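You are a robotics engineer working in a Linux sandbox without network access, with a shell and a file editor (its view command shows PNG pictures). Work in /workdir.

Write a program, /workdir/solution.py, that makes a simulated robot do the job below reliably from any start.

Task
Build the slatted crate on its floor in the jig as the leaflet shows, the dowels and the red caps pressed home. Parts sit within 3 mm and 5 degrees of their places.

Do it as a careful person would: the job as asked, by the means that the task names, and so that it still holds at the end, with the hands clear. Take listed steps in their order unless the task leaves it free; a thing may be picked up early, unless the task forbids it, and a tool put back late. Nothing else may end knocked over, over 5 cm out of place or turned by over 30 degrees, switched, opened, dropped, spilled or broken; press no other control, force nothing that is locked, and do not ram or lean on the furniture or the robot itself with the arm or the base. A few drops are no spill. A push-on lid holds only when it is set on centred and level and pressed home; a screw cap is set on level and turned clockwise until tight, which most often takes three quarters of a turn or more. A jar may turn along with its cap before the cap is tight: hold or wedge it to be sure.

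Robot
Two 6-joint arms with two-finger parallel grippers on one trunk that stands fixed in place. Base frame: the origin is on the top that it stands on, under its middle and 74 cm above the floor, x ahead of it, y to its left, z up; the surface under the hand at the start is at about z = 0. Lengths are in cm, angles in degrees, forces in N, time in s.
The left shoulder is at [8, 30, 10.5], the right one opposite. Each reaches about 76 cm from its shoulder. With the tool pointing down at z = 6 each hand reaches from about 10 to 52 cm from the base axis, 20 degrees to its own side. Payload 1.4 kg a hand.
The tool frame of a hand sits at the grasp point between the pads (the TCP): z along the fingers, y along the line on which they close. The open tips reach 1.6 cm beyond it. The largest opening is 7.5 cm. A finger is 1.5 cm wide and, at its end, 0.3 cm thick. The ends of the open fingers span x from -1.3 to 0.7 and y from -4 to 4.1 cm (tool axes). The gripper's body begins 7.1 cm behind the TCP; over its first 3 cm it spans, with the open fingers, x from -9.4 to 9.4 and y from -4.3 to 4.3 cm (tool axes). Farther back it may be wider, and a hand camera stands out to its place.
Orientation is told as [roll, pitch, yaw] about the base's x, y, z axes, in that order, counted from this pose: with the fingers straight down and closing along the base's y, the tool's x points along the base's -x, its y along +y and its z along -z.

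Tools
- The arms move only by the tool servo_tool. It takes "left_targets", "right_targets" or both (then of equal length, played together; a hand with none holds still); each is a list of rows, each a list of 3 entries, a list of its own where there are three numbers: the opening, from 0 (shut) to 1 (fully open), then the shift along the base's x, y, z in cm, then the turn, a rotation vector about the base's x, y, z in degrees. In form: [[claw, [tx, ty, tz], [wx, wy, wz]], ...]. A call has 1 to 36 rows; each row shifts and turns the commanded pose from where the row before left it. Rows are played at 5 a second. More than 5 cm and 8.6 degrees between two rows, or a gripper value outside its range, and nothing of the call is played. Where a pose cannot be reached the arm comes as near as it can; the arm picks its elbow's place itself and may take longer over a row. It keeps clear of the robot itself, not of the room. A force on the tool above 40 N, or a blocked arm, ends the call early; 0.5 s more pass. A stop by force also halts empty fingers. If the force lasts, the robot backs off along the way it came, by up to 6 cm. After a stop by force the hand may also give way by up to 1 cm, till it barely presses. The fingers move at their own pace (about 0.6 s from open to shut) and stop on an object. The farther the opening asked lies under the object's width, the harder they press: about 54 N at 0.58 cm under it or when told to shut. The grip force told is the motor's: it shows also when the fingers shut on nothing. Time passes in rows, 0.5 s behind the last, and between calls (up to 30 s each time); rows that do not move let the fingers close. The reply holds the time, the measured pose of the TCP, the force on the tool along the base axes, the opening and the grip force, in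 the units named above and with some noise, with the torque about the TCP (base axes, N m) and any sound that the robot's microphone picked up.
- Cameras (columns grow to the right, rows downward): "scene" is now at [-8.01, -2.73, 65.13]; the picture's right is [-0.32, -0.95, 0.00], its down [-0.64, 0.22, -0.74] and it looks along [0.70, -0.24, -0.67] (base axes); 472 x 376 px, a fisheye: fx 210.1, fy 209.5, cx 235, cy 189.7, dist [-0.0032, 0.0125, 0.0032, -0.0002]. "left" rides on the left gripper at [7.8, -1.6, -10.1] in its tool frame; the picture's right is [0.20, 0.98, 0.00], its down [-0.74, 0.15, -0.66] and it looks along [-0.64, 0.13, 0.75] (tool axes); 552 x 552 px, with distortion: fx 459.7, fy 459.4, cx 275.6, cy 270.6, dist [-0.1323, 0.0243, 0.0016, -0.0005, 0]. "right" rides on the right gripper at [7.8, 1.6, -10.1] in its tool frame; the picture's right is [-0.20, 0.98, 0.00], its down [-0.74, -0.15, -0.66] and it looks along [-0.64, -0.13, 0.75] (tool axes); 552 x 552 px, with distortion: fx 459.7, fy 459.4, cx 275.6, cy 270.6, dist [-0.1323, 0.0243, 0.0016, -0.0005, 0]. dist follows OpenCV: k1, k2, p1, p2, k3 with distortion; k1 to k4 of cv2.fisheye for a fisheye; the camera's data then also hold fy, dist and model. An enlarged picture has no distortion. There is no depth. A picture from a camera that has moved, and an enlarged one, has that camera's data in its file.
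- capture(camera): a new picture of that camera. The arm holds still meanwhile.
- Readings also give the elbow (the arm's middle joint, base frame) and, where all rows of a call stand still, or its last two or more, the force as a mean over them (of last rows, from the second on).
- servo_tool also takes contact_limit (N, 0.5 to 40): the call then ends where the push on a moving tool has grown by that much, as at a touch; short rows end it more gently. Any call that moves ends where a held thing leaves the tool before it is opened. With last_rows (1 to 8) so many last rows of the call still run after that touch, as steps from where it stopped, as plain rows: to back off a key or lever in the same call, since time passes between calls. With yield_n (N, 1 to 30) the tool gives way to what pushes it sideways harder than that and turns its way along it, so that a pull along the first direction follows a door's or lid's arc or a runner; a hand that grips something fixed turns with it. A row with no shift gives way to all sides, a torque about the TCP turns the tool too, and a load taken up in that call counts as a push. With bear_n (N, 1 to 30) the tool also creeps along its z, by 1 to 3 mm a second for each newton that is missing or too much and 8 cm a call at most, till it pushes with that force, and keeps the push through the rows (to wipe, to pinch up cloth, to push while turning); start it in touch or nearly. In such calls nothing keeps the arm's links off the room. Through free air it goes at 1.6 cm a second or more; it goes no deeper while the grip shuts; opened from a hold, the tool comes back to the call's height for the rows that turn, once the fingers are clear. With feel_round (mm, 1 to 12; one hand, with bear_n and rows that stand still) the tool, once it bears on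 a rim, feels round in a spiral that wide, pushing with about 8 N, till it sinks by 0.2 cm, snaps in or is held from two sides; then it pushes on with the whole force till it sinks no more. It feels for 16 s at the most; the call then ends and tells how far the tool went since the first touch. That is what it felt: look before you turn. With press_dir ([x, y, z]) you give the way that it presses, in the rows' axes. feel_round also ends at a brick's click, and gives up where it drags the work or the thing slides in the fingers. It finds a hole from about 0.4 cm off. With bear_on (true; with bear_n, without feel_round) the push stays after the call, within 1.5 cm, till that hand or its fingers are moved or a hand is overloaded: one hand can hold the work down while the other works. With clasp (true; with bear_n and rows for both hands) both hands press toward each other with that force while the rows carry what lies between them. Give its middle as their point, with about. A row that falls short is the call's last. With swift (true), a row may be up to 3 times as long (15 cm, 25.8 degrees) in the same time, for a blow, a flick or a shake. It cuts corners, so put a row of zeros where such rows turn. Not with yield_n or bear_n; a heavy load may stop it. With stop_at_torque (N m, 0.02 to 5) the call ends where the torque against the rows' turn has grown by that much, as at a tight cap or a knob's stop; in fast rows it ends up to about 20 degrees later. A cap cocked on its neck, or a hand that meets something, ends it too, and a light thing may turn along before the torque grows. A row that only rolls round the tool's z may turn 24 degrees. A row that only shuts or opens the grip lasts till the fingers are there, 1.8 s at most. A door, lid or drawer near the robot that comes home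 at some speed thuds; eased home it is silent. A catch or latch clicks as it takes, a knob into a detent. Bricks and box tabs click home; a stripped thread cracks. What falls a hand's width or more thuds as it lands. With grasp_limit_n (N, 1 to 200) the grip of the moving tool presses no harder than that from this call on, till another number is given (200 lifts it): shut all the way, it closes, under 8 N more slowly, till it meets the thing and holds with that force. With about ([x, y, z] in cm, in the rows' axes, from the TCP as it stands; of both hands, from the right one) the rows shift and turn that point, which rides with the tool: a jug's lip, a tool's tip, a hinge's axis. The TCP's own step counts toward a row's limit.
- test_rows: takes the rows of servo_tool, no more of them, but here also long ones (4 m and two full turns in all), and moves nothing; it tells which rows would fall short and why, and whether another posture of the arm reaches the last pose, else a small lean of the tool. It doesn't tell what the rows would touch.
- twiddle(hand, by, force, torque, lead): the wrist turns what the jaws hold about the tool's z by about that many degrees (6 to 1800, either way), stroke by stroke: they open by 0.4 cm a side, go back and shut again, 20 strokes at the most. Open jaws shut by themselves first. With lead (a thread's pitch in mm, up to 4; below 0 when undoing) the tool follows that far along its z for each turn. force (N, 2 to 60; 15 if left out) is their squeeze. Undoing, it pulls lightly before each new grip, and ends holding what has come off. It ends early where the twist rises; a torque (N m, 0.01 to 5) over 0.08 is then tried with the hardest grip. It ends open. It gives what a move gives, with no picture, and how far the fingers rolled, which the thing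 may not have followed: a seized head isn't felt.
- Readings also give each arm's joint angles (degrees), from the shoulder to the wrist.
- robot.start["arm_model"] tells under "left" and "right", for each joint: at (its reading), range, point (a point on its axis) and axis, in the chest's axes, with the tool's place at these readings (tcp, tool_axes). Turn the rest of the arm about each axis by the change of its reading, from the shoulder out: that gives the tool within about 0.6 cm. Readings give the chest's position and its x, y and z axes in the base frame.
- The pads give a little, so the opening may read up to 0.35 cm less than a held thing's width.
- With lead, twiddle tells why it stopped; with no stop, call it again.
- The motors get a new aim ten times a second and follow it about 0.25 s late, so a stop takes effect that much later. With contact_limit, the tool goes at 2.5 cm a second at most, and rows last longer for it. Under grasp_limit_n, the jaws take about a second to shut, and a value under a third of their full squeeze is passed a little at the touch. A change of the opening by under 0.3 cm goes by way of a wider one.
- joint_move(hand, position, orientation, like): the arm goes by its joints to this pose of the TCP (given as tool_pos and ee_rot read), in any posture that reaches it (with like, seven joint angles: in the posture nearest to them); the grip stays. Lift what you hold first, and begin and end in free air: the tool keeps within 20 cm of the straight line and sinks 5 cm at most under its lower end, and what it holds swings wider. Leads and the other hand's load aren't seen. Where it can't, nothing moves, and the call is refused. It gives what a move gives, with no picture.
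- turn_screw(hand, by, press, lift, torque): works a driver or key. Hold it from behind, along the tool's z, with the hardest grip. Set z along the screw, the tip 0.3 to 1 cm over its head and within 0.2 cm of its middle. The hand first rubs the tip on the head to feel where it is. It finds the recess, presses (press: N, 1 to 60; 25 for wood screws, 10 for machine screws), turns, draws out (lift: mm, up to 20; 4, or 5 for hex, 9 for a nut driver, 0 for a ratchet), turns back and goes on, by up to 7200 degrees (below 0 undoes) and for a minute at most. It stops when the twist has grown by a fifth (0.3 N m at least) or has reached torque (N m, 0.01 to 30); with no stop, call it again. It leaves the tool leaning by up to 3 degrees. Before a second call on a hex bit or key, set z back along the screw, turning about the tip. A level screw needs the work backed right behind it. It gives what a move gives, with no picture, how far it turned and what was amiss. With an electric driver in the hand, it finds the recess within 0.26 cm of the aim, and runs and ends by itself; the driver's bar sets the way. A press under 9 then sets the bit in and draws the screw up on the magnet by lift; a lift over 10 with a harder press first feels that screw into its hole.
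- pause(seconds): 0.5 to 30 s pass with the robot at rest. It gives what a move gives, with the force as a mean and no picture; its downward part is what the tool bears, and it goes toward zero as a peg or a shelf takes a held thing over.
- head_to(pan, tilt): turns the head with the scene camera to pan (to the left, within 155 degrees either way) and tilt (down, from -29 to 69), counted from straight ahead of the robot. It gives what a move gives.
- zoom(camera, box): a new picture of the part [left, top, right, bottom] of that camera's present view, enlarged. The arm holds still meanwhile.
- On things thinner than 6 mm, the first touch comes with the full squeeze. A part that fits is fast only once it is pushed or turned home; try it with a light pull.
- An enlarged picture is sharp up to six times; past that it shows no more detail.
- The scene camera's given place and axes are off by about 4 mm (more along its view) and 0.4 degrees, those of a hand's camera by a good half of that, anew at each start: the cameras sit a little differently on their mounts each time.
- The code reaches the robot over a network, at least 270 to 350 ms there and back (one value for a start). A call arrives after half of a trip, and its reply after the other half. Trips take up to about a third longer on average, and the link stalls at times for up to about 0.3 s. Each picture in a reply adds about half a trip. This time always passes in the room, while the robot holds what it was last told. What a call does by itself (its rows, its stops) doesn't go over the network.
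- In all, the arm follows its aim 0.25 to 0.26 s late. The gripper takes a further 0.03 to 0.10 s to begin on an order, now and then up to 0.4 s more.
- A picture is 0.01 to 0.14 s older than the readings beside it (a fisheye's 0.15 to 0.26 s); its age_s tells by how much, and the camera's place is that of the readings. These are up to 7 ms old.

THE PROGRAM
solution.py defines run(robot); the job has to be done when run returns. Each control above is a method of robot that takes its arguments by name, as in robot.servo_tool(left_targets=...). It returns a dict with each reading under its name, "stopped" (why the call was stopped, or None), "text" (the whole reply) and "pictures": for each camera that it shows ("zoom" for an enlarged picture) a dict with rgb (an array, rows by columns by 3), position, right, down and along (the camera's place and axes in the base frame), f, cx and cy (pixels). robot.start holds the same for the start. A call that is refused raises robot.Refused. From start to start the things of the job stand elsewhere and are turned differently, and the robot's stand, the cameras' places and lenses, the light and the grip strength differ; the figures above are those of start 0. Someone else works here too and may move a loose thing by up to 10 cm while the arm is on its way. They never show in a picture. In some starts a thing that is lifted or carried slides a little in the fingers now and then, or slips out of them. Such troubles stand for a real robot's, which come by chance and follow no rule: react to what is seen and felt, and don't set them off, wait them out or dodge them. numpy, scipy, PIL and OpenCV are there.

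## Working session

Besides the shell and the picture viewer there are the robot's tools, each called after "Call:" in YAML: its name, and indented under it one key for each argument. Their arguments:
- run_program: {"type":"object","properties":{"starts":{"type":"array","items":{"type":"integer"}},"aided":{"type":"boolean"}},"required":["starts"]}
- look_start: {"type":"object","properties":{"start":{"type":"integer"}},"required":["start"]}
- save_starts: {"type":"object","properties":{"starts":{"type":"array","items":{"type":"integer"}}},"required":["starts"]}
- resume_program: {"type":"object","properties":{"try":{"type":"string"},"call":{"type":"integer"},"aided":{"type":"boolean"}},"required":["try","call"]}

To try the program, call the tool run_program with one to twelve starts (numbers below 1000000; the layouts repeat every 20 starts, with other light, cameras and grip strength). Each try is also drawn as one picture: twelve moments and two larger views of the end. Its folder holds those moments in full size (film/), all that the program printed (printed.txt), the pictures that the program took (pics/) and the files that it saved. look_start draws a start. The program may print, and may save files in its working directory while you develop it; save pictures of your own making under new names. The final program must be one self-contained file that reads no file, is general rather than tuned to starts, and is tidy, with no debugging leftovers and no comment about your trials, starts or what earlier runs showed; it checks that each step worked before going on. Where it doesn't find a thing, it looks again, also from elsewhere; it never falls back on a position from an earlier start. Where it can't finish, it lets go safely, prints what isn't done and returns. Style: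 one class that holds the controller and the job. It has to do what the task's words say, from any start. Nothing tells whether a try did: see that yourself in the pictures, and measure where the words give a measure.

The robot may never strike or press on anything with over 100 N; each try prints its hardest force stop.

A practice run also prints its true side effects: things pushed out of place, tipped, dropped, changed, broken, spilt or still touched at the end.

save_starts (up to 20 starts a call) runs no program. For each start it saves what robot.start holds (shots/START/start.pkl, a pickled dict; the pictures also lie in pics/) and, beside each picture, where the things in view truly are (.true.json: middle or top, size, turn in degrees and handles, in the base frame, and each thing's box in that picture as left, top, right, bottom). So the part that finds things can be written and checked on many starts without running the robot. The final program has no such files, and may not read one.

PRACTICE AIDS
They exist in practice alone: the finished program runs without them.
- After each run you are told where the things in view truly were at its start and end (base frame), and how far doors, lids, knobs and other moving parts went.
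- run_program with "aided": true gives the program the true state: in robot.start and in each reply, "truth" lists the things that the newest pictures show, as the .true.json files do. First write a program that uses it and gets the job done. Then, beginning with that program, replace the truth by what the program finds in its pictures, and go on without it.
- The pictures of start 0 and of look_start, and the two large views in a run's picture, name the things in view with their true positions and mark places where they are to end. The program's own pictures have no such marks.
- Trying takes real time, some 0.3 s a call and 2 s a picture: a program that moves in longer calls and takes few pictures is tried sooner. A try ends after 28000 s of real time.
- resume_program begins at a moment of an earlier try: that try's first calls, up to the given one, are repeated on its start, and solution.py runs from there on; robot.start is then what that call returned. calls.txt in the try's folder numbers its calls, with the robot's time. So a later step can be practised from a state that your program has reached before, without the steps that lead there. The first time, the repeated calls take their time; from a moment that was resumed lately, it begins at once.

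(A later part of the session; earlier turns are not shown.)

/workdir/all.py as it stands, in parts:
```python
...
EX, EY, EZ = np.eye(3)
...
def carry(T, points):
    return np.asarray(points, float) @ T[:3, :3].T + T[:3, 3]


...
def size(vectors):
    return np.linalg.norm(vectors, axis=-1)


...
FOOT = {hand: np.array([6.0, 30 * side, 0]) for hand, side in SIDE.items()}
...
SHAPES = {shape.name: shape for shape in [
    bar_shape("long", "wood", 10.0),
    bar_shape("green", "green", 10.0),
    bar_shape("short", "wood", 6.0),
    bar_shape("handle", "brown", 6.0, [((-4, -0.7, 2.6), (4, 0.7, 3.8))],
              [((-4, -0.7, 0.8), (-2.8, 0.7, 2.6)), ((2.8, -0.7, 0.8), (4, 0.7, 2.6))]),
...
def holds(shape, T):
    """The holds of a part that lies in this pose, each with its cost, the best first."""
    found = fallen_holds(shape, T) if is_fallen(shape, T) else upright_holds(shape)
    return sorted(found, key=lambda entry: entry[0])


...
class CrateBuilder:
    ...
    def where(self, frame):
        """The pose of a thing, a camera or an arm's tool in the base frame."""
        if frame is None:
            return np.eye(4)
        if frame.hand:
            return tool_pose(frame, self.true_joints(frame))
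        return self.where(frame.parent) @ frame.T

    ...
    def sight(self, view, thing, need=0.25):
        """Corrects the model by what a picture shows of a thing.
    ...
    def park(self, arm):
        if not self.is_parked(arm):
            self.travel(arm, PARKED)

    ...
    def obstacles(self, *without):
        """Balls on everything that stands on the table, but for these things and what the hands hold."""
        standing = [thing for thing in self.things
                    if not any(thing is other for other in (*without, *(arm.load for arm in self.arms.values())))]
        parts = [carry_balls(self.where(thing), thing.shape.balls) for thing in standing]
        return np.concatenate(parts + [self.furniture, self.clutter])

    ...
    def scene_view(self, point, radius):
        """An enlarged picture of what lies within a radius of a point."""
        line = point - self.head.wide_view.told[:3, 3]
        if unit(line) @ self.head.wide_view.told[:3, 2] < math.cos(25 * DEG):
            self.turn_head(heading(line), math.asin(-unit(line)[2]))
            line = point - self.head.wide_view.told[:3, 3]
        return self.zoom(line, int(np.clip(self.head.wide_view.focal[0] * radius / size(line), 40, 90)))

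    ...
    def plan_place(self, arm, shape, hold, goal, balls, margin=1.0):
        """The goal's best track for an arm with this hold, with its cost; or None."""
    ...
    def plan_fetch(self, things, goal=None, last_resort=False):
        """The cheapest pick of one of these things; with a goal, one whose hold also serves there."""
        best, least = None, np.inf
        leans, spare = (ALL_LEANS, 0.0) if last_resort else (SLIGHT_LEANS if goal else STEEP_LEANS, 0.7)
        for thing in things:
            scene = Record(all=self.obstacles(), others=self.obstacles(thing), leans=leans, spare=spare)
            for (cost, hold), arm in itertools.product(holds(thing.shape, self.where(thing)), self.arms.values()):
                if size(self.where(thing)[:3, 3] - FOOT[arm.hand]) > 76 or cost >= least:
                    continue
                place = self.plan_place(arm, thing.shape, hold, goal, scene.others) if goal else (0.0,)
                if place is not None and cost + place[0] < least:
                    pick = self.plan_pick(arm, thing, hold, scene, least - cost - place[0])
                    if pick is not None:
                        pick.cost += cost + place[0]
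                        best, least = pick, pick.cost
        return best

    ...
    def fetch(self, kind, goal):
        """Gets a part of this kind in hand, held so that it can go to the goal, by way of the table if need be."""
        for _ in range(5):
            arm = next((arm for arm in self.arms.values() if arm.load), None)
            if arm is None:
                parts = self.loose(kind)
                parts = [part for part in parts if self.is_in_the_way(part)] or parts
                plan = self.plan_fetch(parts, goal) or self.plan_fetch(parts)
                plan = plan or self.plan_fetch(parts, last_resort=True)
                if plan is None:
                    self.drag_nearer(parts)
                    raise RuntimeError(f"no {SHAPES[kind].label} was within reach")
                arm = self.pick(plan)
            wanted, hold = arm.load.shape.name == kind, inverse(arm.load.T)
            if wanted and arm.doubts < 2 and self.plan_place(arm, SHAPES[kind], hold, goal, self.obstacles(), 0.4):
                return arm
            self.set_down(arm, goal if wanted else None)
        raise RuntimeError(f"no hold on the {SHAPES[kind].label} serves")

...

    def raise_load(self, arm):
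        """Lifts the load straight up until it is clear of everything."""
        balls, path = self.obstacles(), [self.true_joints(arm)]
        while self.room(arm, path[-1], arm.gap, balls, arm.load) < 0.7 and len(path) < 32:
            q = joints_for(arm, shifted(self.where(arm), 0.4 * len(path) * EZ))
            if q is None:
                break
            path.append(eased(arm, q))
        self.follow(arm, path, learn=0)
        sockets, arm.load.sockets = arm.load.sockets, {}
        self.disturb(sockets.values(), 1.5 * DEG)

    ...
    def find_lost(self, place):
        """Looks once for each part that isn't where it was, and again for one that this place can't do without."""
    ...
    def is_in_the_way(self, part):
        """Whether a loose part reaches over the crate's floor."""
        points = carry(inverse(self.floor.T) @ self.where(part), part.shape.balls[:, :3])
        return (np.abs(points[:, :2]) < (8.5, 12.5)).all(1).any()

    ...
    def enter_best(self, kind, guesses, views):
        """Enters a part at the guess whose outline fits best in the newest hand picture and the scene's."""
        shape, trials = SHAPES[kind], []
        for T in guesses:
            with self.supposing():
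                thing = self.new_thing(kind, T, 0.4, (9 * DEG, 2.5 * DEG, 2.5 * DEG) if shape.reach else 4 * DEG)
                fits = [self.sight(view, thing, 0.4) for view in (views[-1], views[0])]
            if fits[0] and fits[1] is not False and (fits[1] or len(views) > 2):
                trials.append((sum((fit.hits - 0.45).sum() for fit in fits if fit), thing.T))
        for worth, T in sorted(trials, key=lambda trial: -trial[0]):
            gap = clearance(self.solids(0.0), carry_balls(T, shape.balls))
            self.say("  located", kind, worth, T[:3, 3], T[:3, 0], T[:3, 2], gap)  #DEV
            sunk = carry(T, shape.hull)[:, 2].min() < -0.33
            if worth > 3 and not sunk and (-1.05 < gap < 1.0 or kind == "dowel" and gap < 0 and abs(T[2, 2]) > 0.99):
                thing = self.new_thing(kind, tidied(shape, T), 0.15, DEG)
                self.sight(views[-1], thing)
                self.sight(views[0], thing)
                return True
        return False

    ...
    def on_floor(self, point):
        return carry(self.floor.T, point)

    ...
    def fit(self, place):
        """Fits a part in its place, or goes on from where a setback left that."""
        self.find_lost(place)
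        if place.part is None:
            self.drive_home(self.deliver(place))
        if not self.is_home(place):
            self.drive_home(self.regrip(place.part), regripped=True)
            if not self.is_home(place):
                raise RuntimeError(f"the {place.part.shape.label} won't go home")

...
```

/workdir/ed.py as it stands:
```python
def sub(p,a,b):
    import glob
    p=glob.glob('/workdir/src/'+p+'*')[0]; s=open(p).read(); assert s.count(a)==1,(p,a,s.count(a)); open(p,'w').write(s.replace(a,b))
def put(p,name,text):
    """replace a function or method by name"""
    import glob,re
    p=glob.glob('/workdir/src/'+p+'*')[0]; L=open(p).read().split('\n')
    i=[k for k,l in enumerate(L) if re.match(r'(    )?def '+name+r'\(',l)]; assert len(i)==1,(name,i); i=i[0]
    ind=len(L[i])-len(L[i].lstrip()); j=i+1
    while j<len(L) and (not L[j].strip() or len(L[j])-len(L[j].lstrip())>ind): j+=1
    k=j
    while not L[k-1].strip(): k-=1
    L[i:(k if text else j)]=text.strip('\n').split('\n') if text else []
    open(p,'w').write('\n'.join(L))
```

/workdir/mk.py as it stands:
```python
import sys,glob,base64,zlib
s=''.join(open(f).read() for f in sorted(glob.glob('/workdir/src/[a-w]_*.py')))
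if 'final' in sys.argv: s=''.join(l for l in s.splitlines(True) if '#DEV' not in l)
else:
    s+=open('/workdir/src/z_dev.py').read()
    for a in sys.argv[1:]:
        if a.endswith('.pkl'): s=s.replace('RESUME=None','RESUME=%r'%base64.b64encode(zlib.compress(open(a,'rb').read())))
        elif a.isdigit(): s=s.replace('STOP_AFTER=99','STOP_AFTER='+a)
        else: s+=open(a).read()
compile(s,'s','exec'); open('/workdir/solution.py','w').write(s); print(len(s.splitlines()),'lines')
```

View /workdir/v/a.png

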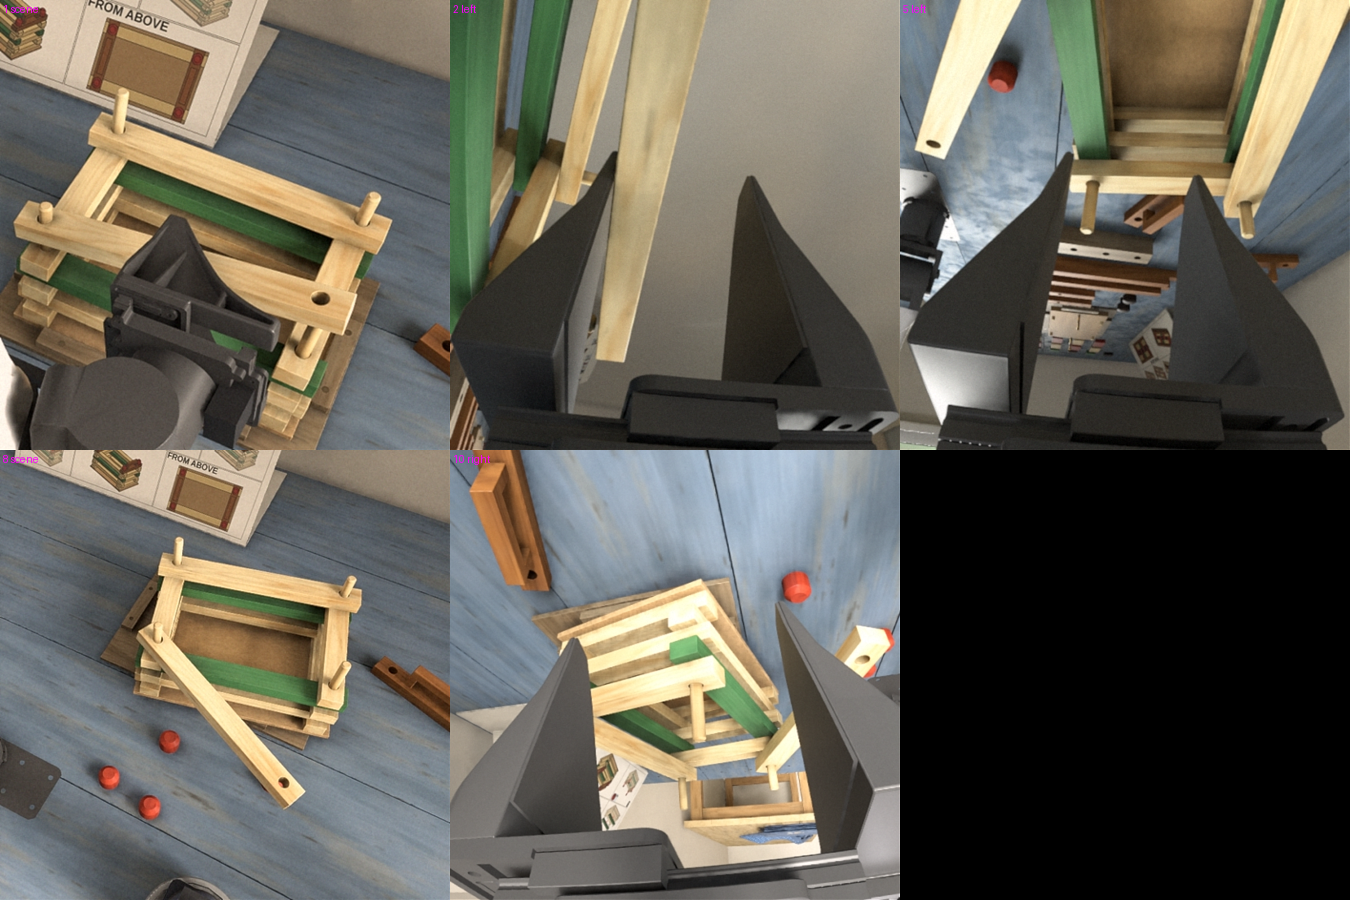

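```bash
cd /workdir; cat src/e_grips.py; cat src/l_move.py
```

```text
# ---------------------------------------------------------------- ways to hold the parts
# A hold is the pose of the tool in the frame of the part.

TIP_CLEARANCE = 0.3
PRESS_PITCH = 10.4 * DEG                                          # a push straight down then runs through the wrist
PITCHES = np.array([-25, -15, -5, 3, 10, 15, 20, 25, 30, 35, 40]) * DEG
SLIGHT_LEANS = [(-6, 0), (6, 0)]                                  # the tool's roll and skew against a bar, in degrees
STEEP_LEANS = SLIGHT_LEANS + [(-12, 0), (12, 0)]
ALL_LEANS = STEEP_LEANS + [(-17, 0), (17, 0), *itertools.product((-10, -5, 0, 5, 10), (-32, -20, 20, 32))]
RAKES = [(5, 2.0), (10, 2.0), (15, 1.7), (22, 1.1), (30, 0.8),    # a slat's tilt, and how far its end passes a cap
         (5, 1.2), (12, 1.2), (5, 0.6), (12, 0.6), (22, 0.6)]


def skimming(T, gap, level):
    """The tool pose moved up or down until its lowest fingertip is just clear of a level."""
    return shifted(T, (level + TIP_CLEARANCE - carry(T, gripper("left", gap).tips)[:, 2].min()) * EZ)


def middle_of(shape):
    return (shape.hull.min(0) + shape.hull.max(0)) / 2


def is_fallen(shape, T):
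    """Whether a part in this pose lies on its side or on its head."""
    return T[2, 2] < (abs(T[2, 1]) if shape.reach else 0.7)


def width_in(shape, hold):
    return round(np.ptp(shape.hull[:, 2 if abs(hold[2, 1]) > 0.7 else 1]), 1)


def holds(shape, T):
    """The holds of a part that lies in this pose, each with its cost, the best first."""
    found = fallen_holds(shape, T) if is_fallen(shape, T) else upright_holds(shape)
    return sorted(found, key=lambda entry: entry[0])


def upright_holds(shape):
    for pitch in np.r_[PITCHES, np.array([46, 53, 60]) * DEG] if shape.name == "dowel" else PITCHES:
        cost = abs(pitch - PRESS_PITCH) / (20 * DEG)
        if shape.name == "dowel":
            for extra, height in ((0, 8.2), (0.7, 10.3)):
                yield 2 * min(cost, 0.75 + cost / 4) + extra, aimed((0, 0, height), 0, pitch)
        elif shape.name == "cap":
            yield 2 * cost, skimming(aimed((-math.sin(pitch), 0, 0), 0, pitch), 2.4, 0.1)
        else:
            for along in np.arange(-shape.reach, shape.reach + 1, 2):
                T = aimed((along - math.sin(pitch), 0, 0), 0, pitch)
                yield cost + (along / 3.5) ** 2, skimming(T, 2.4, -SLAT_THICK / 2)


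def fallen_holds(shape, T):
    """Holds from above on a fallen part. They cost the less, the more they come from its top."""
    if shape.reach:
        length, up = EX, max((EY, -EY, -EZ), key=lambda axis: T[2, :3] @ axis)
    elif T[2, 2] < -0.7:
        length, up = EX, -EZ
    else:
        length, up = EZ, unit(T[2, :3] * [1, 1, 0])
    for way, pitch in itertools.product((length, -length), np.r_[-40 * DEG, -33 * DEG, PITCHES]):
        lying = pose(np.array([way, np.cross(up, way), up]).T, middle_of(shape))
        half = carry(inverse(lying), shape.hull).max(0)
        for along in {"dowel": (-4.2, -2.5, 0, 2.5, 4.2), "cap": (0,)}.get(shape.name, (-2.5, 0, 2.5)):
            tool = aimed((along - math.sin(pitch), 0, 0), 0, pitch)
            hold = lying @ skimming(tool, 2.4, -half[2] - 0.22 * (shape.name == "dowel"))
            if shape.name == "dowel":
                yield 5 - abs(along) / 2 + 2 * hold[2, 2] * np.sign(along * way[2]), hold
            else:
                yield 3 + abs(along) / 3 + 3 * hold[2, 2] + abs(pitch - PRESS_PITCH) / 2, hold


def alike(shape, T):
    """The poses in which a part, with the same side up, looks as in this one."""
    count = 2 if shape.reach else 24
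    return [T @ hinge(2, 2 * math.pi * k / count) for k in range(count)]


def turned_over(shape, T):
    return T @ hinge(0, math.pi, 2 * middle_of(shape))


def grasps(shape, T, hold, leans):
    """Tool poses, with their costs, from which the fingers close to about this hold.

    A bar may be taken with the tool rolled or skewed, which reaches farther but holds it less surely.
    """
    poses = [T] if is_fallen(shape, T) and T[2, 2] > -0.7 else alike(shape, T)
    found = [(0.0, U @ hold) for U in poses]
    if is_fallen(shape, T):
        length = T[:3, 0 if shape.reach else 2]
        pads = carry(T @ hold, EZ)
        level = carry(T @ hold, gripper("left", 2.4).tips)[:, 2].min() - TIP_CLEARANCE
        for roll in (-16, -8, 8, 16):
            tool = pose(turn(length * roll * DEG), pads) @ shifted(T @ hold, -pads)
            found.append((abs(roll) / 6, skimming(tool, width_in(shape, hold) + 1.2, level)))
    elif shape.reach:
        for U, (roll, skew) in itertools.product(poses, leans):
            lean = hinge(2, skew * DEG, hold[:3, 3] + hold[:3, 2]) @ hinge(0, roll * DEG)
            level = -SLAT_THICK / 2 - abs(roll) / 150
            tool = skimming(lean @ pose(hold[:3, :3], -hold[:3, 2]), 7.0 if skew else 3.6, level)
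            found.append((abs(roll) / 4 + abs(skew) / 6, U @ tool))
    return found


def letting_go(shape, hold):
    """The pose over the table's origin in which to let go of a part: as upright as the hand's bulk allows."""
    axis, body = unit(np.cross(EZ, hold[:3, 2])), gripper("left", width_in(shape, hold) + 1.0)
    if shape.reach:
        axis = np.sign(axis) * (np.abs(axis) == np.abs(axis).max())
    poses = [pose(turn(axis * tilt * DEG)) for tilt in range(0, 180, 3)]
    for T in [hinge(1, 90 * DEG) @ hinge(2, -heading(hold[:3, 2]))] if shape.name == "dowel" else poses:
        level = min(carry(T, shape.hull)[:, 2].min(), carry(T @ hold, body.tips)[:, 2].min())
        if carry(T @ hold, body.bulges)[:, 2].min() > level + 0.6 + 4 * (1 - T[2, 2]).clip(0, 0.2):
            break
    return shifted(T, -carry(T, middle_of(shape)) * [1, 1, 0] - level * EZ)


def strain(arm, q):
    """The cost of a posture near the joints' stops, with a stretched elbow or with a twisted wrist."""
    return (max(0.0, 1.6 - joint_room(arm, q) / (5 * DEG)) + max(0.0, 3.2 - q[2] / (20 * DEG))
            + abs(q[4] - math.pi / 2) + abs(q[5]) / 2)


def bar_pose(shape, here, there, end, roll=0.0):
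    """The pose of a bar whose hole at this end opens underneath at here, the other toward there."""
    x = unit(here - there) * end
    y = unit(np.cross(EZ, x))
    R = turn(roll * x) @ np.array([x, y, np.cross(x, y)]).T
    return pose(R, here - R @ (end * shape.reach, 0, -SLAT_THICK / 2))


def descent(T, *rises):
    """The track that comes straight down toward a pose, through these heights over it."""
    return [shifted(T, rise * EZ) for rise in rises]


def stroke(shape, start, end, side, tilt, overhang):
    """The track of a slat, one end raised, whose side pushes a cap over the table from start to end."""
    way = unit(end - start)
    T = hinge(2, heading(way) - side * math.pi / 2) @ hinge(1, -tilt)
    corner = carry(T, (-shape.reach - 2, side * SLAT_HALF_WIDTH, -SLAT_THICK / 2))
    T = shifted(T, overhang * side * np.cross(EZ, way) - CAP_RADIUS * way + 0.35 * EZ - corner)
    behind = start - 0.9 * way
    return [shifted(T, p) for p in (behind + 3 * EZ, *np.linspace(behind, end, 4), end - 1.5 * way + 2.5 * EZ)]


def upright(T, p):
    """The pose at p that differs least from T while its z axis points up."""
    axis = np.cross(T[:3, 2], EZ)
    return pose(turn(unit(axis) * math.atan2(size(axis), T[2, 2])) @ T[:3, :3], p)
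    # ------------------------------------------------------------ moving the arms

    def ask(self, control, **arguments):
        try:
            reply = getattr(self.robot, control)(**arguments)
        except self.robot.Refused as refusal:
            raise RuntimeError(f"{control} was refused: {refusal}") from None
        if "left_tool_pos" in reply:
            self.reading = reply
        self.snapped |= "snap" in reply["text"]
        return reply

    def read_arm(self, arm):
        q = joints_for(arm.told, self.told_pose(arm.hand))
        self.note_joints(arm, np.delete(self.reading[arm.hand + "_joint angles"], 2) * DEG if q is None else q)
        arm.gap = self.reading[arm.hand + "_finger_gap"]

    def play(self, arm, commands, back_off=True):
        """Sends commanded poses as rows. A call that is cut short is a setback; from a limit the arm backs off."""
        commands = [T for A, B in zip([arm.command] + commands, commands) for T in straight(A, B, 4.9, 8.4 * DEG)]
        for first in range(0, len(commands), 36):
            poses = [arm.command] + commands[first:first + 36]
            rows = [servo_row(arm.opening, A, B) for A, B in zip(poses, poses[1:])]
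            reply = self.ask("servo_tool", **{arm.hand + "_targets": rows})
            self.read_arm(arm)
            arm.command = poses[-1]
            if reply["stopped"] or "approached as far" in reply["text"]:
                arm.command = self.told_pose(arm.hand)
                if back_off and not reply["stopped"]:
                    reached = np.argmin([size((T - arm.command)[:3, 3]) for T in poses])
                    self.play(arm, poses[max(reached - 1, 0)::-1][:3], back_off=False)
                raise RuntimeError(f"the {arm.hand} arm stopped ({reply['stopped'] or 'out of reach'})")

    def allows(self, arm, T, gap, spare=0.0):
        """Whether the robot lets the tool take a pose, with this much to spare; near its own body it is asked."""
        links = body_poses(arm, joints_for(arm, T))
        solid = np.r_[placed(gripper(arm.hand, gap).solid, links[6]), arm_solid(links)[3:]]
        if min(clearance(solid, stand_balls()), clearance(solid[:-3], own_balls(links)[:-3])) > 4.5:
            return True
        inward = min(((foot - T[:3, 3]) * [1, 1, 0] for foot in FOOT.values()), key=size)
        q = joints_for(arm, shifted(T, spare * unit(inward) - 0.3 * EZ))
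        if q is None:
            return False
        row = servo_row(gap, arm.command, tool_pose(arm.told, q - arm.offset))
        answer = self.ask("test_rows", **{arm.hand + "_targets": [row]})["text"]
        in_the_way = "the other arm" in answer and not self.is_parked(self.arms[OTHER[arm.hand]])
        return in_the_way or "no clear posture" not in answer

    def set_fingers(self, arm, opening):
        arm.opening = min(opening, FULL_GAP)
        self.play(arm, [arm.command] * 2)

    def follow(self, arm, path, learn=0.3):
        """Goes through true joint angles, one set a row, and learns this share of what the tool misses at the end.

        A moving joint is led by its play and friction. One that rests is held in the middle of both.
        """
        last, sense, commands = self.true_joints(arm), np.zeros(6), []
        for q in path:
            going = np.abs(q - last) > LEAST_STEP
            sense, last = np.where(going, np.sign(q - last), sense), np.where(going, q, last)
            aim = within_stops(arm.told, q - self.error_map(arm, q, sense) @ self.state[arm.at], 0.7 * DEG)
            commands.append(tool_pose(arm.told, aim + FRICTION_LAG * sense))
        self.play(arm, commands + 2 * commands[-1:])
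        self.moves.append((arm.hand, len(path), learn, self.n, sense, aim, aim + FRICTION_LAG * sense, arm.q))  #DEV
        links = link_poses(arm.told, arm.q)
        H = np.linalg.inv(twist_map(inverse(links[6])) @ joint_twists(arm, links))[sense != 0] * COMMAND_SPREAD
        miss = H.T @ np.linalg.solve(H @ H.T + (0.03 * DEG) ** 2 * np.eye(len(H)), (arm.q - aim)[sense != 0])
        arm.command = arm.command @ small(learn * COMMAND_SPREAD * miss / max(1, size(miss) / 4))

    def glide(self, arm, T, pace=1.0, learn=0.3):
        """Moves the tool straight to a pose, by about this many cm a row, easing in at the end."""
        poses = straight(self.where(arm), T, pace, 3 * pace * DEG)
        if len(poses) > 1 and pace > 0.5:
            poses[-1:] = straight(poses[-2], T, pace / 2.5)
        path = [joints_for(arm, U) for U in poses]
        if any(q is None or joint_room(arm, q) < -2.5 * DEG for q in path):
            raise RuntimeError(f"the {arm.hand} arm can't get there")
        self.follow(arm, [eased(arm, q) for q in path], learn)

    def nudge(self, arm, point, target, learn=0.4):
        """Takes a point of the tool frame to a target close by. The soft wrist rests; the stiff joints do it."""
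        q = self.true_joints(arm)
        rows = int(size(target - carry(self.where(arm), point)) / 0.3) + 1
        self.follow(arm, np.linspace(q, reaching(arm, q, point, target), rows + 1)[1:], learn)

    def settle(self, arm, point, target, tolerance=0.045):
        for _ in range(5):
            if size((target - carry(self.where(arm), point)) * [1, 1, 0.4]) < tolerance:
                break
            self.nudge(arm, point, target)

    def travel(self, arm, goal, opening=None):
        """Goes to joint angles by a path that is clear of everything, if need be after parking the other arm."""
        opening = arm.opening if opening is None else opening
        self.make_way(arm, [goal])
        for margin, guesses in ((2.0, 15), (1.4, 30), (1.3, 60), (0.7, 100)):
            if guesses > 30 and goal is not PARKED:
                self.park(self.arms[OTHER[arm.hand]])
            stations = self.route(arm, goal, arm.gap if arm.load else max(arm.gap, opening), margin, guesses)
            if stations is not None:
                return self.go_along(arm, stations, opening)
        raise RuntimeError(f"there is no clear path for the {arm.hand} arm")

    def go_along(self, arm, stations, opening):
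        """Goes from one set of joint angles to the next, slowly at the bends."""
        path = np.concatenate([*np.linspace(stations[:-1], stations[1:], 30, endpoint=False, axis=1), stations[-1:]])
        poses = np.array([tool_pose(arm, q) for q in path])
        steps = np.array([as_step(inverse(A) @ B) for A, B in zip(poses, poses[1:])])
        rows = np.maximum(size(steps[:, :3]) / 3.8, size(steps[:, 3:]) / (6.5 * DEG)) * (1.25 if arm.load else 1)
        passed = np.r_[0, np.cumsum(rows)]
        from_bend = np.abs(passed[1:, None] - rows[:, None] / 2 - passed[::30]).min(1)
        clock = np.r_[0, np.cumsum(rows / np.clip(np.sqrt(from_bend / 2), 0.12, 1))]
        ticks = np.linspace(0, clock[-1], int(clock[-1]) + 2)[1:]
        arm.opening = opening
        self.follow(arm, np.array([np.interp(ticks, clock, angles) for angles in path.T]).T)

    def park(self, arm):
        if not self.is_parked(arm):
            self.travel(arm, PARKED)

    def is_parked(self, arm):
        return size(self.true_joints(arm) - PARKED) < 8 * DEG

    def make_way(self, arm, postures):
        """Parks the other arm if it would be close to this one in any of these postures."""
        other = self.arms[OTHER[arm.hand]]
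        balls = arm_balls(other, body_poses(other, self.true_joints(other)))
        for q in postures:
            links = body_poses(arm, q)
            solid = [arm_solid(links), placed(gripper(arm.hand, FULL_GAP).solid, links[6])]
            solid += [placed(arm.load.shape.solid, links[6] @ arm.load.T)] if arm.load else []
            if clearance(np.concatenate(solid), balls) < 3:
                self.park(other)
                break

    # ------------------------------------------------------------ room to move

    def obstacles(self, *without):
        """Balls on everything that stands on the table, but for these things and what the hands hold."""
        standing = [thing for thing in self.things
                    if not any(thing is other for other in (*without, *(arm.load for arm in self.arms.values())))]
        parts = [carry_balls(self.where(thing), thing.shape.balls) for thing in standing]
        return np.concatenate(parts + [self.furniture, self.clutter])

    def room(self, arm, q, gap, balls, load=None):
        """The least clearance of an arm and its load; parts far from the fingertips count as bigger."""
        links = body_poses(arm, q)
        tool, body = links[6], gripper(arm.hand, round(gap, 1))
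        own = np.r_[own_balls(links), self.parked_balls[OTHER[arm.hand]]]
        offset = balls[:, :3] - carry(tool, (0, 0, -7))
        distance = np.sqrt(np.einsum("ij,ij->i", offset, offset)) - balls[:, 3]
        solid = placed(np.r_[body.solid[:6], grown(body.solid[6:], 0.3)], tool)
        gaps = [carry(tool, body.tips)[:, 2].min() + 0.2, carry(tool, body.bulges)[:, 2].min() - 0.4,
                clearance(solid, np.r_[own, balls[distance < 15]]),
                clearance(arm_solid(links)[2:], balls[(balls[:, 2] > 7.5) & (distance < 45)]) - 0.6]
        if load is not None:
            gaps += [carry(tool @ load.T, load.shape.hull)[:, 2].min() + 0.5,
                     clearance(placed(load.shape.solid, tool @ load.T), np.r_[own, balls[distance < 26]])]
        return min(gaps)

    def posture(self, arm, T, gaps, balls, margin=0.3, load=None):
        """The joint angles for a tool pose, if it is in reach and clear with the fingers at each of these gaps."""
        q = joints_for(arm, T)
        if q is None or joint_room(arm, q) < 2.5 * DEG or any(self.room(arm, q, g, balls, load) < margin for g in gaps):
            return None
        return q

    def route(self, arm, goal, gap, margin, guesses):
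        """Joint angles to pass through on the shortest clear way; near its ends less room will do."""
        other = self.arms[OTHER[arm.hand]]
        balls = arm_balls(other, body_poses(other, self.true_joints(other))) + [0, 0, 0, 1]
        balls, start = np.r_[self.obstacles(), balls], self.true_joints(arm)
        ends = [(q, self.room(arm, q, gap, balls, arm.load) - 0.2) for q in (start, goal)]

        def spare_room(q):
            wanted = min([margin] + [room + 0.07 * size((q - end) * JOINT_REACH) for end, room in ends])
            return self.room(arm, q, gap, balls, arm.load) - wanted

        def clear(a, b):
            length, gone = size((b - a) * JOINT_REACH), 0.0
            while gone < length:
                spare = spare_room(a + (b - a) * gone / length)
                if spare < 0:
                    return False
                gone += 0.7 + 0.7 * min(spare, 3)
            return True

        mix = self.chance.uniform(-0.2, 1.2, (guesses, 1)).clip(0, 1)
        guessed = start + mix * (goal - start) + self.chance.normal((0, -12, -10, 5, 0, 0), 14, (guesses, 6)) * DEG
        between = within_stops(arm, np.r_[start + DETOURS, goal + DETOURS, guessed], 3 * DEG)
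        nodes = np.array([start, goal] + [q for q in between if spare_room(q) > 0])
        lengths, checked = size((nodes[:, None] - nodes) * JOINT_REACH) + 8, set()
        while True:
            distance, onward = dijkstra(lengths, indices=1, return_predecessors=True)
            if np.isinf(distance[0]):
                return None
            way = [0]
            while way[-1] != 1:
                way.append(onward[way[-1]])
            for a, b in zip(way, way[1:]):
                if (a, b) not in checked and not clear(nodes[a], nodes[b]):
                    lengths[a, b] = lengths[b, a] = 0
                    break
                checked.add((a, b))
            else:
                return nodes[way]
```

```bash
cd /workdir; for f in runs/0{18,19,20,21,22,23,24,25,26,27}_*/log.txt; do grep -H "^[0-9]* pick" $f | sed 's/np.float64//g' | awk -F'at \\[' '{split($2,a,"]"); n=split(a[1],b," "); if (b[2]>0.5||b[2]<-0.5) print}' | cut -c1-190; done
```

```text
runs/022_start303/log.txt:1023 pick right cap [ 28. -16.   0.] cost 4.4 gap 4.4 at [-0.2 -0.6  2.1] pitch/roll [40.  0.] q [ 18. -17. 147.  27.  57. -50.]
runs/022_start309/log.txt:1254 pick right cap [13.8 28.   0. ] cost 3.0 gap 3.5999999999999996 at [-0.  -0.6  2.1] pitch/roll [40.  0.] q [82. 47. 69. 25. 85. -5.]
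runs/027_start501/log.txt:911 pick left long [24.2 62.8  1.2] cost 6.0 gap 4.4 at [0.1 0.8 0. ] pitch/roll [2.9 0.5] q [-65.  24. 100.  57.  94. 111.]
runs/027_start503/log.txt:1198 pick right cap [ 28.  -15.9   0. ] cost 3.7 gap 4.4 at [-0.2 -0.6  2.1] pitch/roll [40.  0.] q [ 19. -19. 148.  25.  58. -46.]grep: runs/019_*/log.txt: No such file or directory
grep: runs/020_*/log.txt: No such file or directory
```

```bash
cd /workdir; ls runs | tr '\n' ' '; echo; grep -c "set_down" runs/*/log.txt | grep -v ":0" | tr '\n' ' '; echo; grep -H "located" runs/*/log.txt | grep -v 028_ | sed 's/np.float64//g' | awk '{k=$1" "$3; if(!(k in s)){s[k]=1; print}}' | cut -c1-170; sed -n '/^911 /,/^968 /p' runs/027_start501/log.txt | grep -v "would fall\|in reach" | sed 's/np.float64//g' | cut -c1-150 | grep -v "  v " | head -50
```

```text
002_start0 003_start0 004_start0 005_start1 006_start1 006_start21 006_start41 007_start1 008_start1 009_start1 010_start1 010_start102 010_start104 010_start105 010_start107 010_start109 010_start113 010_start114 010_start115 010_start116 010_start117 010_start119 011_start0 011_start1 011_start2 011_start3 012_start10 012_start104 012_start105 012_start107 012_start109 012_start11 012_start113 012_start115 012_start12 012_start3 012_start6 012_start8 013_start0 013_start2 013_start6 014_start2 015_start2 016_start0 017_start0 018_start201 018_start204 018_start205 018_start206 018_start208 018_start209 018_start213 018_start214 018_start216 018_start217 018_start218 018_start219 019_start0 019_start1 019_start2 020_start14 021_start301 021_start317 022_start303 022_start304 022_start305 022_start306 022_start308 022_start309 022_start311 022_start313 022_start314 022_start315 022_start318 022_start319 023_start303 023_start309 023_start314 024_start404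 024_start408 024_start414 025_start315 026_start315 027_start500 027_start501 027_start502 027_start503 027_start504 027_start506 027_start507 027_start509 027_start510 027_start512 027_start516 027_start519 028_start501 
runs/018_start204/log.txt:8 runs/018_start205/log.txt:1 runs/018_start208/log.txt:2 runs/018_start216/log.txt:9 runs/018_start217/log.txt:1 runs/018_start218/log.txt:3 runs/022_start305/log.txt:1 runs/022_start319/log.txt:1 runs/024_start404/log.txt:1 runs/024_start408/log.txt:2 runs/024_start414/log.txt:1 runs/026_start315/log.txt:1 runs/027_start501/log.txt:4 runs/027_start503/log.txt:5 runs/027_start504/log.txt:4 runs/027_start506/log.txt:2 runs/027_start509/log.txt:2 runs/027_start512/log.txt:2 runs/027_start519/log.txt:9 
runs/018_start201/log.txt:225   located floor 1.3318753895589923 [47.8 11.2 -0.2] [ 0.  1. -0.] [ 0.8 -0.   0.6] -4.482419521504443
runs/018_start204/log.txt:1419   located cap 17.109886428282763 [45.2 41.7  0.2] [ 1. -0.  0.] [-0.  0.  1.] 0.7536439758480751
runs/018_start206/log.txt:87   located dowel 10.782833742470999 [ 23.8 -21.    1.8] [-1.   0.1  0. ] [ 0. -0.  1.] -1.4938923474489743
runs/018_start206/log.txt:89   located dowel 18.334341607348563 [ 24.3 -21.1  12.6] [-0.2 -1.   0. ] [-0.  0. -1.] -1.6918464086397478
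runs/018_start206/log.txt:93   located dowel 22.088546093475713 [ 23.5 -20.9  12.7] [ 0.  1. -0.] [ 0. -0. -1.] -1.7533720190141153
runs/018_start206/log.txt:95   located dowel 11.785935767896946 [ 23.6 -20.9   0.3] [ 1.  -0.  -0.1] [ 0.1 -0.   1. ] -1.8193271014615213
runs/018_start206/log.txt:99   located dowel 27.20075854781579 [ 23.5 -20.9  13.4] [0.6 0.8 0. ] [ 0. -0. -1.] -1.7480576085396322
runs/018_start206/log.txt:101   located dowel 8.51359727704086 [ 23.5 -20.9   0.1] [ 1.   0.  -0.1] [ 0.1 -0.   1. ] -1.8173605569622353
runs/018_start206/log.txt:107   located dowel 8.067652251957409 [ 23.9 -19.9   1. ] [ 1. -0. -0.] [ 0. -0.  1.] -1.7072781473742324
runs/018_start206/log.txt:112   located dowel 26.881324596552425 [ 23.8 -21.    0.5] [ 1. -0. -0.] [0.  0.1 1. ] -1.8211535153818907
runs/018_start206/log.txt:114   located dowel 21.9190981193985 [ 23.7 -20.3  13.4] [-0.5 -0.9  0.1] [ 0.  -0.1 -1. ] -1.7681515373109526
runs/018_start208/log.txt:290   located long 38.58418147990227 [15.  60.4  0.8] [0.7 0.7 0. ] [ 0. -0.  1.] 0.5272960825463967
runs/018_start208/log.txt:305   located long 39.52559550300417 [14.8 60.4  0.8] [-0.7 -0.7  0. ] [ 0. -0.  1.] 0.5639589836636678
runs/018_start208/log.txt:381   located long 81.03010373923286 [35.8 69.4  0.8] [ 0.1 -1.  -0. ] [-0. -0.  1.] -0.56425109374306
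runs/018_start208/log.txt:470   located long 60.738851236496004 [40.  61.6  0.8] [ 0. -1.  0.] [-0.  0.  1.] 0.6132839292518946
runs/018_start214/log.txt:474   located long 72.45085404088297 [33.7 58.1  0.8] [-0.1  1.  -0. ] [-0.  0.  1.] 0.5697808589458806
runs/018_start218/log.txt:501   located long 60.54996147058375 [49.2  4.2  2.6] [ 0.8 -0.6 -0.1] [ 0.1 -0.1  1. ] -0.8839946090888635
runs/018_start218/log.txt:619   located long 36.21637401737671 [49.1  4.   2.6] [ 0.8 -0.6 -0.1] [ 0.1 -0.1  1. ] -1.3918081010048617
runs/018_start218/log.txt:628   located long 45.95470132579257 [49.1  4.   2.6] [ 0.8 -0.6 -0.1] [ 0.1 -0.1  1. ] -1.3812113921983677
runs/018_start218/log.txt:632   located long 38.01972237089907 [49.1  4.   2.6] [ 0.8 -0.6 -0.1] [ 0.1 -0.1  1. ] -1.389282219416213
runs/018_start218/log.txt:634   located long 34.672152522759696 [49.1  4.   2.5] [ 0.8 -0.6 -0.1] [ 0.1 -0.1  1. ] -1.4395835593603759
runs/018_start218/log.txt:639   located long 29.147267021422493 [49.1  4.   2.5] [ 0.8 -0.6 -0.1] [ 0.1 -0.1  1. ] -1.4113926961558076
runs/018_start218/log.txt:641   located long 45.30679947557221 [49.1  4.   2.6] [ 0.8 -0.6 -0.1] [ 0.1 -0.1  1. ] -1.3878369348757065
runs/018_start218/log.txt:647   located long 31.454468594983172 [49.1  4.   2.6] [-0.8  0.6  0.1] [ 0.1 -0.1  1. ] -1.3840723051513726
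runs/018_start218/log.txt:655   located long 30.634515723799726 [49.   4.   2.6] [ 0.8 -0.6 -0.1] [ 0.1 -0.1  1. ] -1.4120949574473214
runs/018_start218/log.txt:657   located long 43.05437796605866 [49.1  4.   2.5] [ 0.8 -0.6 -0.1] [ 0.1 -0.1  1. ] -1.4233030654147252
runs/018_start218/log.txt:670   located long 41.49561733777912 [49.   4.   2.8] [ 0.8 -0.6 -0.1] [ 0.1 -0.1  1. ] -1.1873594002662762
runs/018_start218/log.txt:676   located long 27.30122679875462 [49.   4.1  2.6] [ 0.8 -0.6 -0.1] [ 0.1 -0.1  1. ] -1.424850065367066
runs/018_start218/log.txt:678   located long 44.293001816778116 [49.1  4.   2.6] [ 0.8 -0.6 -0.1] [ 0.1 -0.1  1. ] -1.3901344072937147
runs/018_start218/log.txt:683   located long 39.130381813196195 [49.1  4.   2.5] [ 0.8 -0.6 -0.1] [ 0.1 -0.1  1. ] -1.4455480470300806
runs/018_start218/log.txt:685   located long 39.39945592317679 [49.1  4.   2.6] [ 0.8 -0.6 -0.1] [ 0.1 -0.1  1. ] -1.3196153279064602
runs/018_start218/log.txt:689   located long 38.01142142526618 [49.1  4.   2.6] [ 0.8 -0.6 -0.1] [ 0.1 -0.1  1. ] -1.3939991141315302
runs/018_start218/log.txt:691   located long 35.64182653884792 [49.1  4.   2.6] [ 0.8 -0.6 -0.1] [ 0.1 -0.1  1. ] -1.3973671671716474
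runs/018_start218/log.txt:696   located long 32.041527659872045 [49.1  4.   2.6] [ 0.8 -0.6 -0.1] [ 0.1 -0.1  1. ] -1.3569247406842921
runs/018_start218/log.txt:698   located long 46.518756878994814 [49.1  4.   2.6] [ 0.8 -0.6 -0.1] [ 0.1 -0.1  1. ] -1.3949444482516296
runs/018_start218/log.txt:705   located long 48.620977867406964 [49.1  4.   2.6] [ 0.8 -0.6 -0.1] [ 0.1 -0.1  1. ] -1.388994138549745
runs/018_start218/log.txt:707   located long 44.40933467168462 [49.1  4.   2.6] [ 0.8 -0.6 -0.1] [ 0.1 -0.1  1. ] -1.3699004254530085
runs/018_start218/log.txt:712   located long 43.68984556407254 [49.1  4.   2.6] [ 0.8 -0.6 -0.1] [ 0.1 -0.1  1. ] -1.419977445906427
runs/018_start218/log.txt:823   located long 7.534551965544541 [49.7  3.9  2.8] [-0.8  0.6  0.2] [0.6 0.7 0.5] -1.0171252948928695
runs/018_start218/log.txt:1189   located long 5.886561257067159 [50.5  3.1  3.1] [-0.8  0.6  0.1] [0.4 0.5 0.8] -1.1454748182567116
runs/018_start218/log.txt:1198   located long 4.406976883711135 [49.3  4.1  3.1] [-0.8  0.6  0.1] [0.6 0.7 0.3] -1.5325288850740606
runs/018_start218/log.txt:1202   located long 3.911196992350068 [65.7 20.1  1.9] [ 0. -1. -0.] [ 0.7 -0.   0.8] 0.5340297243282733
runs/018_start219/log.txt:286   located floor 1.9465993782921895 [59.8 48.   0.4] [ 0.2 -1.  -0. ] [0.8 0.1 0.5] -4.361616311727122
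runs/021_start317/log.txt:751   located long 82.40435057842747 [50.  68.4  0.8] [ 0.1  1.  -0. ] [-0.  0.  1.] 0.5303204202866225
runs/022_start304/log.txt:867   located handle 89.61421461756318 [48.6  5.5  0.8] [-0.6  0.8 -0. ] [-0. -0.  1.] 0.576971702812017
runs/022_start306/log.txt:1054   located cap 16.142432714044055 [15.6 33.3 -0.2] [1. 0. 0.] [-0. -0.  1.] 0.3282311514660813
runs/022_start309/log.txt:988   located long 83.4032780479398 [36.7 61.   0.8] [ 0.1 -1.   0. ] [-0. -0.  1.] 0.5348729222818981
runs/022_start311/log.txt:327   located long 68.20120861152634 [38.1 32.8  0.8] [ 0.1 -1.   0. ] [-0. -0.  1.] 0.5370925221433882
runs/022_start311/log.txt:337   located long 66.74113338781225 [15.8 33.7  0.8] [ 0. -1. -0.] [-0. -0.  1.] 0.5600011125544264
runs/022_start314/log.txt:170   located dowel 46.15273234362683 [45.5 27.9  9.3] [-0.6  0.3 -0.7] [ 0.6 -0.3 -0.7] 1.2145435980846675
runs/022_start314/log.txt:175   located dowel 15.522325363905274 [29.6 22.   3.7] [ 0.2 -0.2 -1. ] [-0.6  0.7 -0.3] -0.7032875119120092
runs/022_start314/log.txt:442   located long 75.21362247083552 [33.8 46.3  0.8] [0.3 1.  0. ] [ 0. -0.  1.] 0.22481317238478482
runs/022_start315/log.txt:753   located short 82.26458052395242 [ 69.6 -37.    0.7] [-0.1 -1.  -0. ] [-0.  0.  1.] 0.5152527091911513
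runs/022_start318/log.txt:401   located short 59.994646285137 [ 18.4 -17.2   0.8] [ 0.1  1.  -0. ] [0. 0. 1.] 0.5666030508874993
runs/022_start319/log.txt:380   located long 86.78640505179997 [38.8 69.9  0.8] [ 0.1 -1.  -0. ] [-0. -0.  1.] 0.5507372874125206
runs/026_start315/log.txt:11   located short 86.29355444367529 [ 63.9 -33.7   0.8] [ 0.4 -0.9  0. ] [-0. -0.  1.] 0.5320309031323288
runs/027_start500/log.txt:272   located long 64.20165356588527 [17.1 19.1  0.9] [ 0.1  1.  -0. ] [0. 0. 1.] 0.6218310693415794
runs/027_start500/log.txt:1040   located cap 16.660950769296342 [48.2 -9.5 -0.1] [ 1. -0.  0.] [-0. -0.  1.] 0.4889652313614483
runs/027_start500/log.txt:1053   located cap 16.843914382582742 [48.2 -9.5 -0.1] [1.  0.2 0. ] [-0. -0.  1.] 0.44203593685003173
runs/027_start501/log.txt:117   located cap 29.12534386935766 [11.8 20.7  1.6] [ 1. -0. -0.] [-0.  0. -1.] 0.08845861300223479
runs/027_start501/log.txt:146   located cap 29.271028593267992 [11.8 20.9  0. ] [ 1. -0. -0.] [ 0. -0.  1.] 0.5969548751036692
runs/027_start501/log.txt:175   located green 66.96839907996429 [21.2 38.5  0.8] [ 0.1 -1.   0. ] [-0.  0.  1.] 0.5503342032446499
runs/027_start501/log.txt:179   located cap 29.00460921428787 [13.1 22.5  1.6] [ 1. -0. -0.] [-0.  0. -1.] 0.056073549108902276
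runs/027_start501/log.txt:423   located long 32.15070772269843 [24.2 62.7  1.2] [ 1.  -0.1 -0. ] [-0.1 -1.   0. ] 0.6259083446933665
runs/027_start502/log.txt:916   located cap 33.59790745489677 [ 23.2 -46.6   0.1] [ 1.  0. -0.] [0. 0. 1.] 0.6515180988472076
runs/027_start503/log.txt:116   located cap 28.211208708510203 [  5.  -17.8   0.1] [1. 0. 0.] [-0. -0.  1.] 0.6228018647997824
runs/027_start503/log.txt:133   located long 65.60401406786139 [29.9 51.   0.8] [-1.   0.3  0. ] [0. 0. 1.] 0.581016018135918
runs/027_start503/log.txt:153   located long 68.64558114335209 [38.6 26.8  0.8] [-0. -1.  0.] [-0.  0.  1.] 0.5077740404873269
runs/027_start503/log.txt:191   located cap 34.09732677079349 [  4.8 -17.7   0.1] [1. 0. 0.] [-0. -0.  1.] 0.6459651233702385
runs/027_start504/log.txt:91   located long 42.437996470379034 [-3.  41.7  0.8] [-0.8  0.6  0. ] [-0. -0.  1.] 0.6220047612631558
runs/027_start504/log.txt:153   located cap 18.470348717533184 [16.1 34.6 -0.1] [1. 0. 0.] [-0.  0.  1.] 0.4589262050926787
runs/027_start504/log.txt:184   located cap 18.434653758077946 [16.  34.6 -0.2] [ 1.  -0.1  0. ] [-0. -0.  1.] 0.4228917380230159
runs/027_start519/log.txt:118   located cap 28.259376675006692 [12.7 24.3  0.1] [ 1. -0. -0.] [ 0. -0.  1.] 0.6635673690626304
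runs/027_start519/log.txt:152   located cap 27.701000504915864 [12.8 24.4  0.1] [ 1. -0. -0.] [ 0. -0.  1.] 0.6616952628689126
runs/027_start519/log.txt:185   located cap 27.593971191444428 [12.8 24.5  0.1] [ 1. -0. -0.] [0. 0. 1.] 0.6340538463608643
runs/027_start519/log.txt:218   located cap 27.622616964269945 [12.8 24.5  0.1] [ 1. -0. -0.] [ 0. -0.  1.] 0.6433613265683897
runs/027_start519/log.txt:251   located cap 27.65028985550796 [12.8 24.6  0.1] [ 1.  0. -0.] [ 0. -0.  1.] 0.6554437807794786
runs/027_start519/log.txt:281   located cap 27.99173069200514 [12.8 24.7  0. ] [ 1. -0.  0.] [-0. -0.  1.] 0.6172933832607264
runs/027_start519/log.txt:362   located cap 27.445693774252394 [12.7 24.9  0. ] [ 1. -0. -0.] [ 0. -0.  1.] 0.6173939025587818
911   home 0 [(0.72), (0.77), (0.56)] [ 0.2 -0.1 -0.3] [ 0.6 -0.1 -0.2]
911 fit [('long', [2, 3], 6.4)] === t 1607.2 real 2556
911 pick left long [24.2 62.8  1.2] cost 6.0 gap 4.4 at [0.1 0.8 0. ] pitch/roll [2.9 0.5] q [-65.  24. 100.  57.  94. 111.]
929 insert left
934   settled [ 0.  -0.1 -0.5]
937   line_up [-0.5 -0.5 -1.2] [-0.2  0.6  0.4]
943   feed [0.  0.2 1. ] [-0.7, 1.2, 1.6]
944   entered 3 [-1.3 -0.4 -3.5]
944 insert left
946   settled [0.1 0.1 0.6]
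949   line_up [-1.2  0.7  0.5] [-0.1 -0.1 -0.1]
951   feed [-0.1 -0.1 -1.1] [1.0, -1.3, 2.5]
954   entered 2 [-0.3  0.4 -6.1]
954   entered 3 [  0.5   0.8 -21.1]
956   let down 0.5 [-0.3  0.4  0.7] [1.2, 1.2, 2.3]
962   home 1.5 [(0.7), None, False] [-2.7  0.2 10.8] [-0.1  1.8 24.7]
962 pick left long [29.1 10.  11.8] cost 0.3 gap 4.4 at [0.2 0.  1.2] pitch/roll [13.3 -0. ] q [ 40.   7.  96.  69.  79. -49.]
964 SETBACK there is no clear path for the left arm @ fit regrip pick travel
966 fit [('long', [2, 3], 6.4)] === t 1719.7 real 2840
```

```bash
cd /workdir; python - <<'E'
from ed import *
sub('n_','''                parts = [part for part in parts if self.is_in_the_way(part)] or parts
                plan = self.plan_fetch(parts, goal) or self.plan_fetch(parts)
''','''                parts = [part for part in parts if self.is_in_the_way(part)] or parts
                plan = self.plan_fetch(parts, goal) or self.plan_fetch(parts)
''')
sub('n_','''                if size(self.where(thing)[:3, 3] - FOOT[arm.hand]) > 76 or cost >= least:
                    continue
''','''                if size(lying[:3, 3] - FOOT[arm.hand]) > 76 or cost >= least or goal and is_sideways(hold):
                    continue
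''')
sub('n_','''            scene = Record(all=self.obstacles(), others=self.obstacles(thing), leans=leans, spare=spare)
            for (cost, hold), arm in itertools.product(holds(thing.shape, self.where(thing)), self.arms.values()):
''','''            scene = Record(all=self.obstacles(), others=self.obstacles(thing), leans=leans, spare=spare)
            lying = self.where(thing)
            for (cost, hold), arm in itertools.product(holds(thing.shape, lying), self.arms.values()):
''')
sub('n_','''            if wanted and arm.doubts < 2 and self.plan_place(arm, SHAPES[kind], hold, goal, self.obstacles(), 0.4):
''','''            sound = wanted and arm.doubts < 2 and not is_sideways(hold)
            if sound and self.plan_place(arm, SHAPES[kind], hold, goal, self.obstacles(), 0.4):
''')
sub('e_','''def width_in(shape, hold):
    return round(np.ptp(shape.hull[:, 2 if abs(hold[2, 1]) > 0.7 else 1]), 1)
''','''def is_sideways(hold):
    """Whether the fingers are on a part's top and underside, as is no good for fitting it."""
    return abs(hold[2, 1]) > 0.7


def width_in(shape, hold):
    return round(np.ptp(shape.hull[:, 2 if is_sideways(hold) else 1]), 1)
''')
sub('o_','''            sunk = carry(T, shape.hull)[:, 2].min() < -0.33
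            if worth > 3 and not sunk and (-1.05 < gap < 1.0 or kind == "dowel" and gap < 0 and abs(T[2, 2]) > 0.99):
''','''            rests = -1.05 < gap < 1.0 or kind == "dowel" and gap < 0 and abs(T[2, 2]) > 0.99
            if worth > (18 if shape.reach else 7) and rests and carry(T, shape.hull)[:, 2].min() > -0.33:
''')
sub('o_','''    def raise_load(self, arm):''','''    def check_crate(self):
        """Makes sure that the crate stands where it stood, if need be with the empty hands out of the view."""
        for _ in range(2):
            view = self.scene_view(self.on_floor(6 * EZ), 16)
            seen = [self.sight(view, part, 0.35) for part in self.things if part.fitted]
            if seen.count(False) < 2 + 3 * sum(map(bool, seen)):
                return
            for arm in self.arms.values():
                if not arm.load:
                    self.park(arm)
        raise RuntimeError("the crate has left its place in the jig")

    def raise_load(self, arm):''')
sub('p_','''        self.find_lost(place)
        if place.part is None:
''','''        if any(arm.shunned for arm in self.arms.values()):
            self.check_crate()
        self.find_lost(place)
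        if place.part is None:
''')
E
python mk.py 14 runs/027_start501/state911.pkl
```

```text
2859 lines
```

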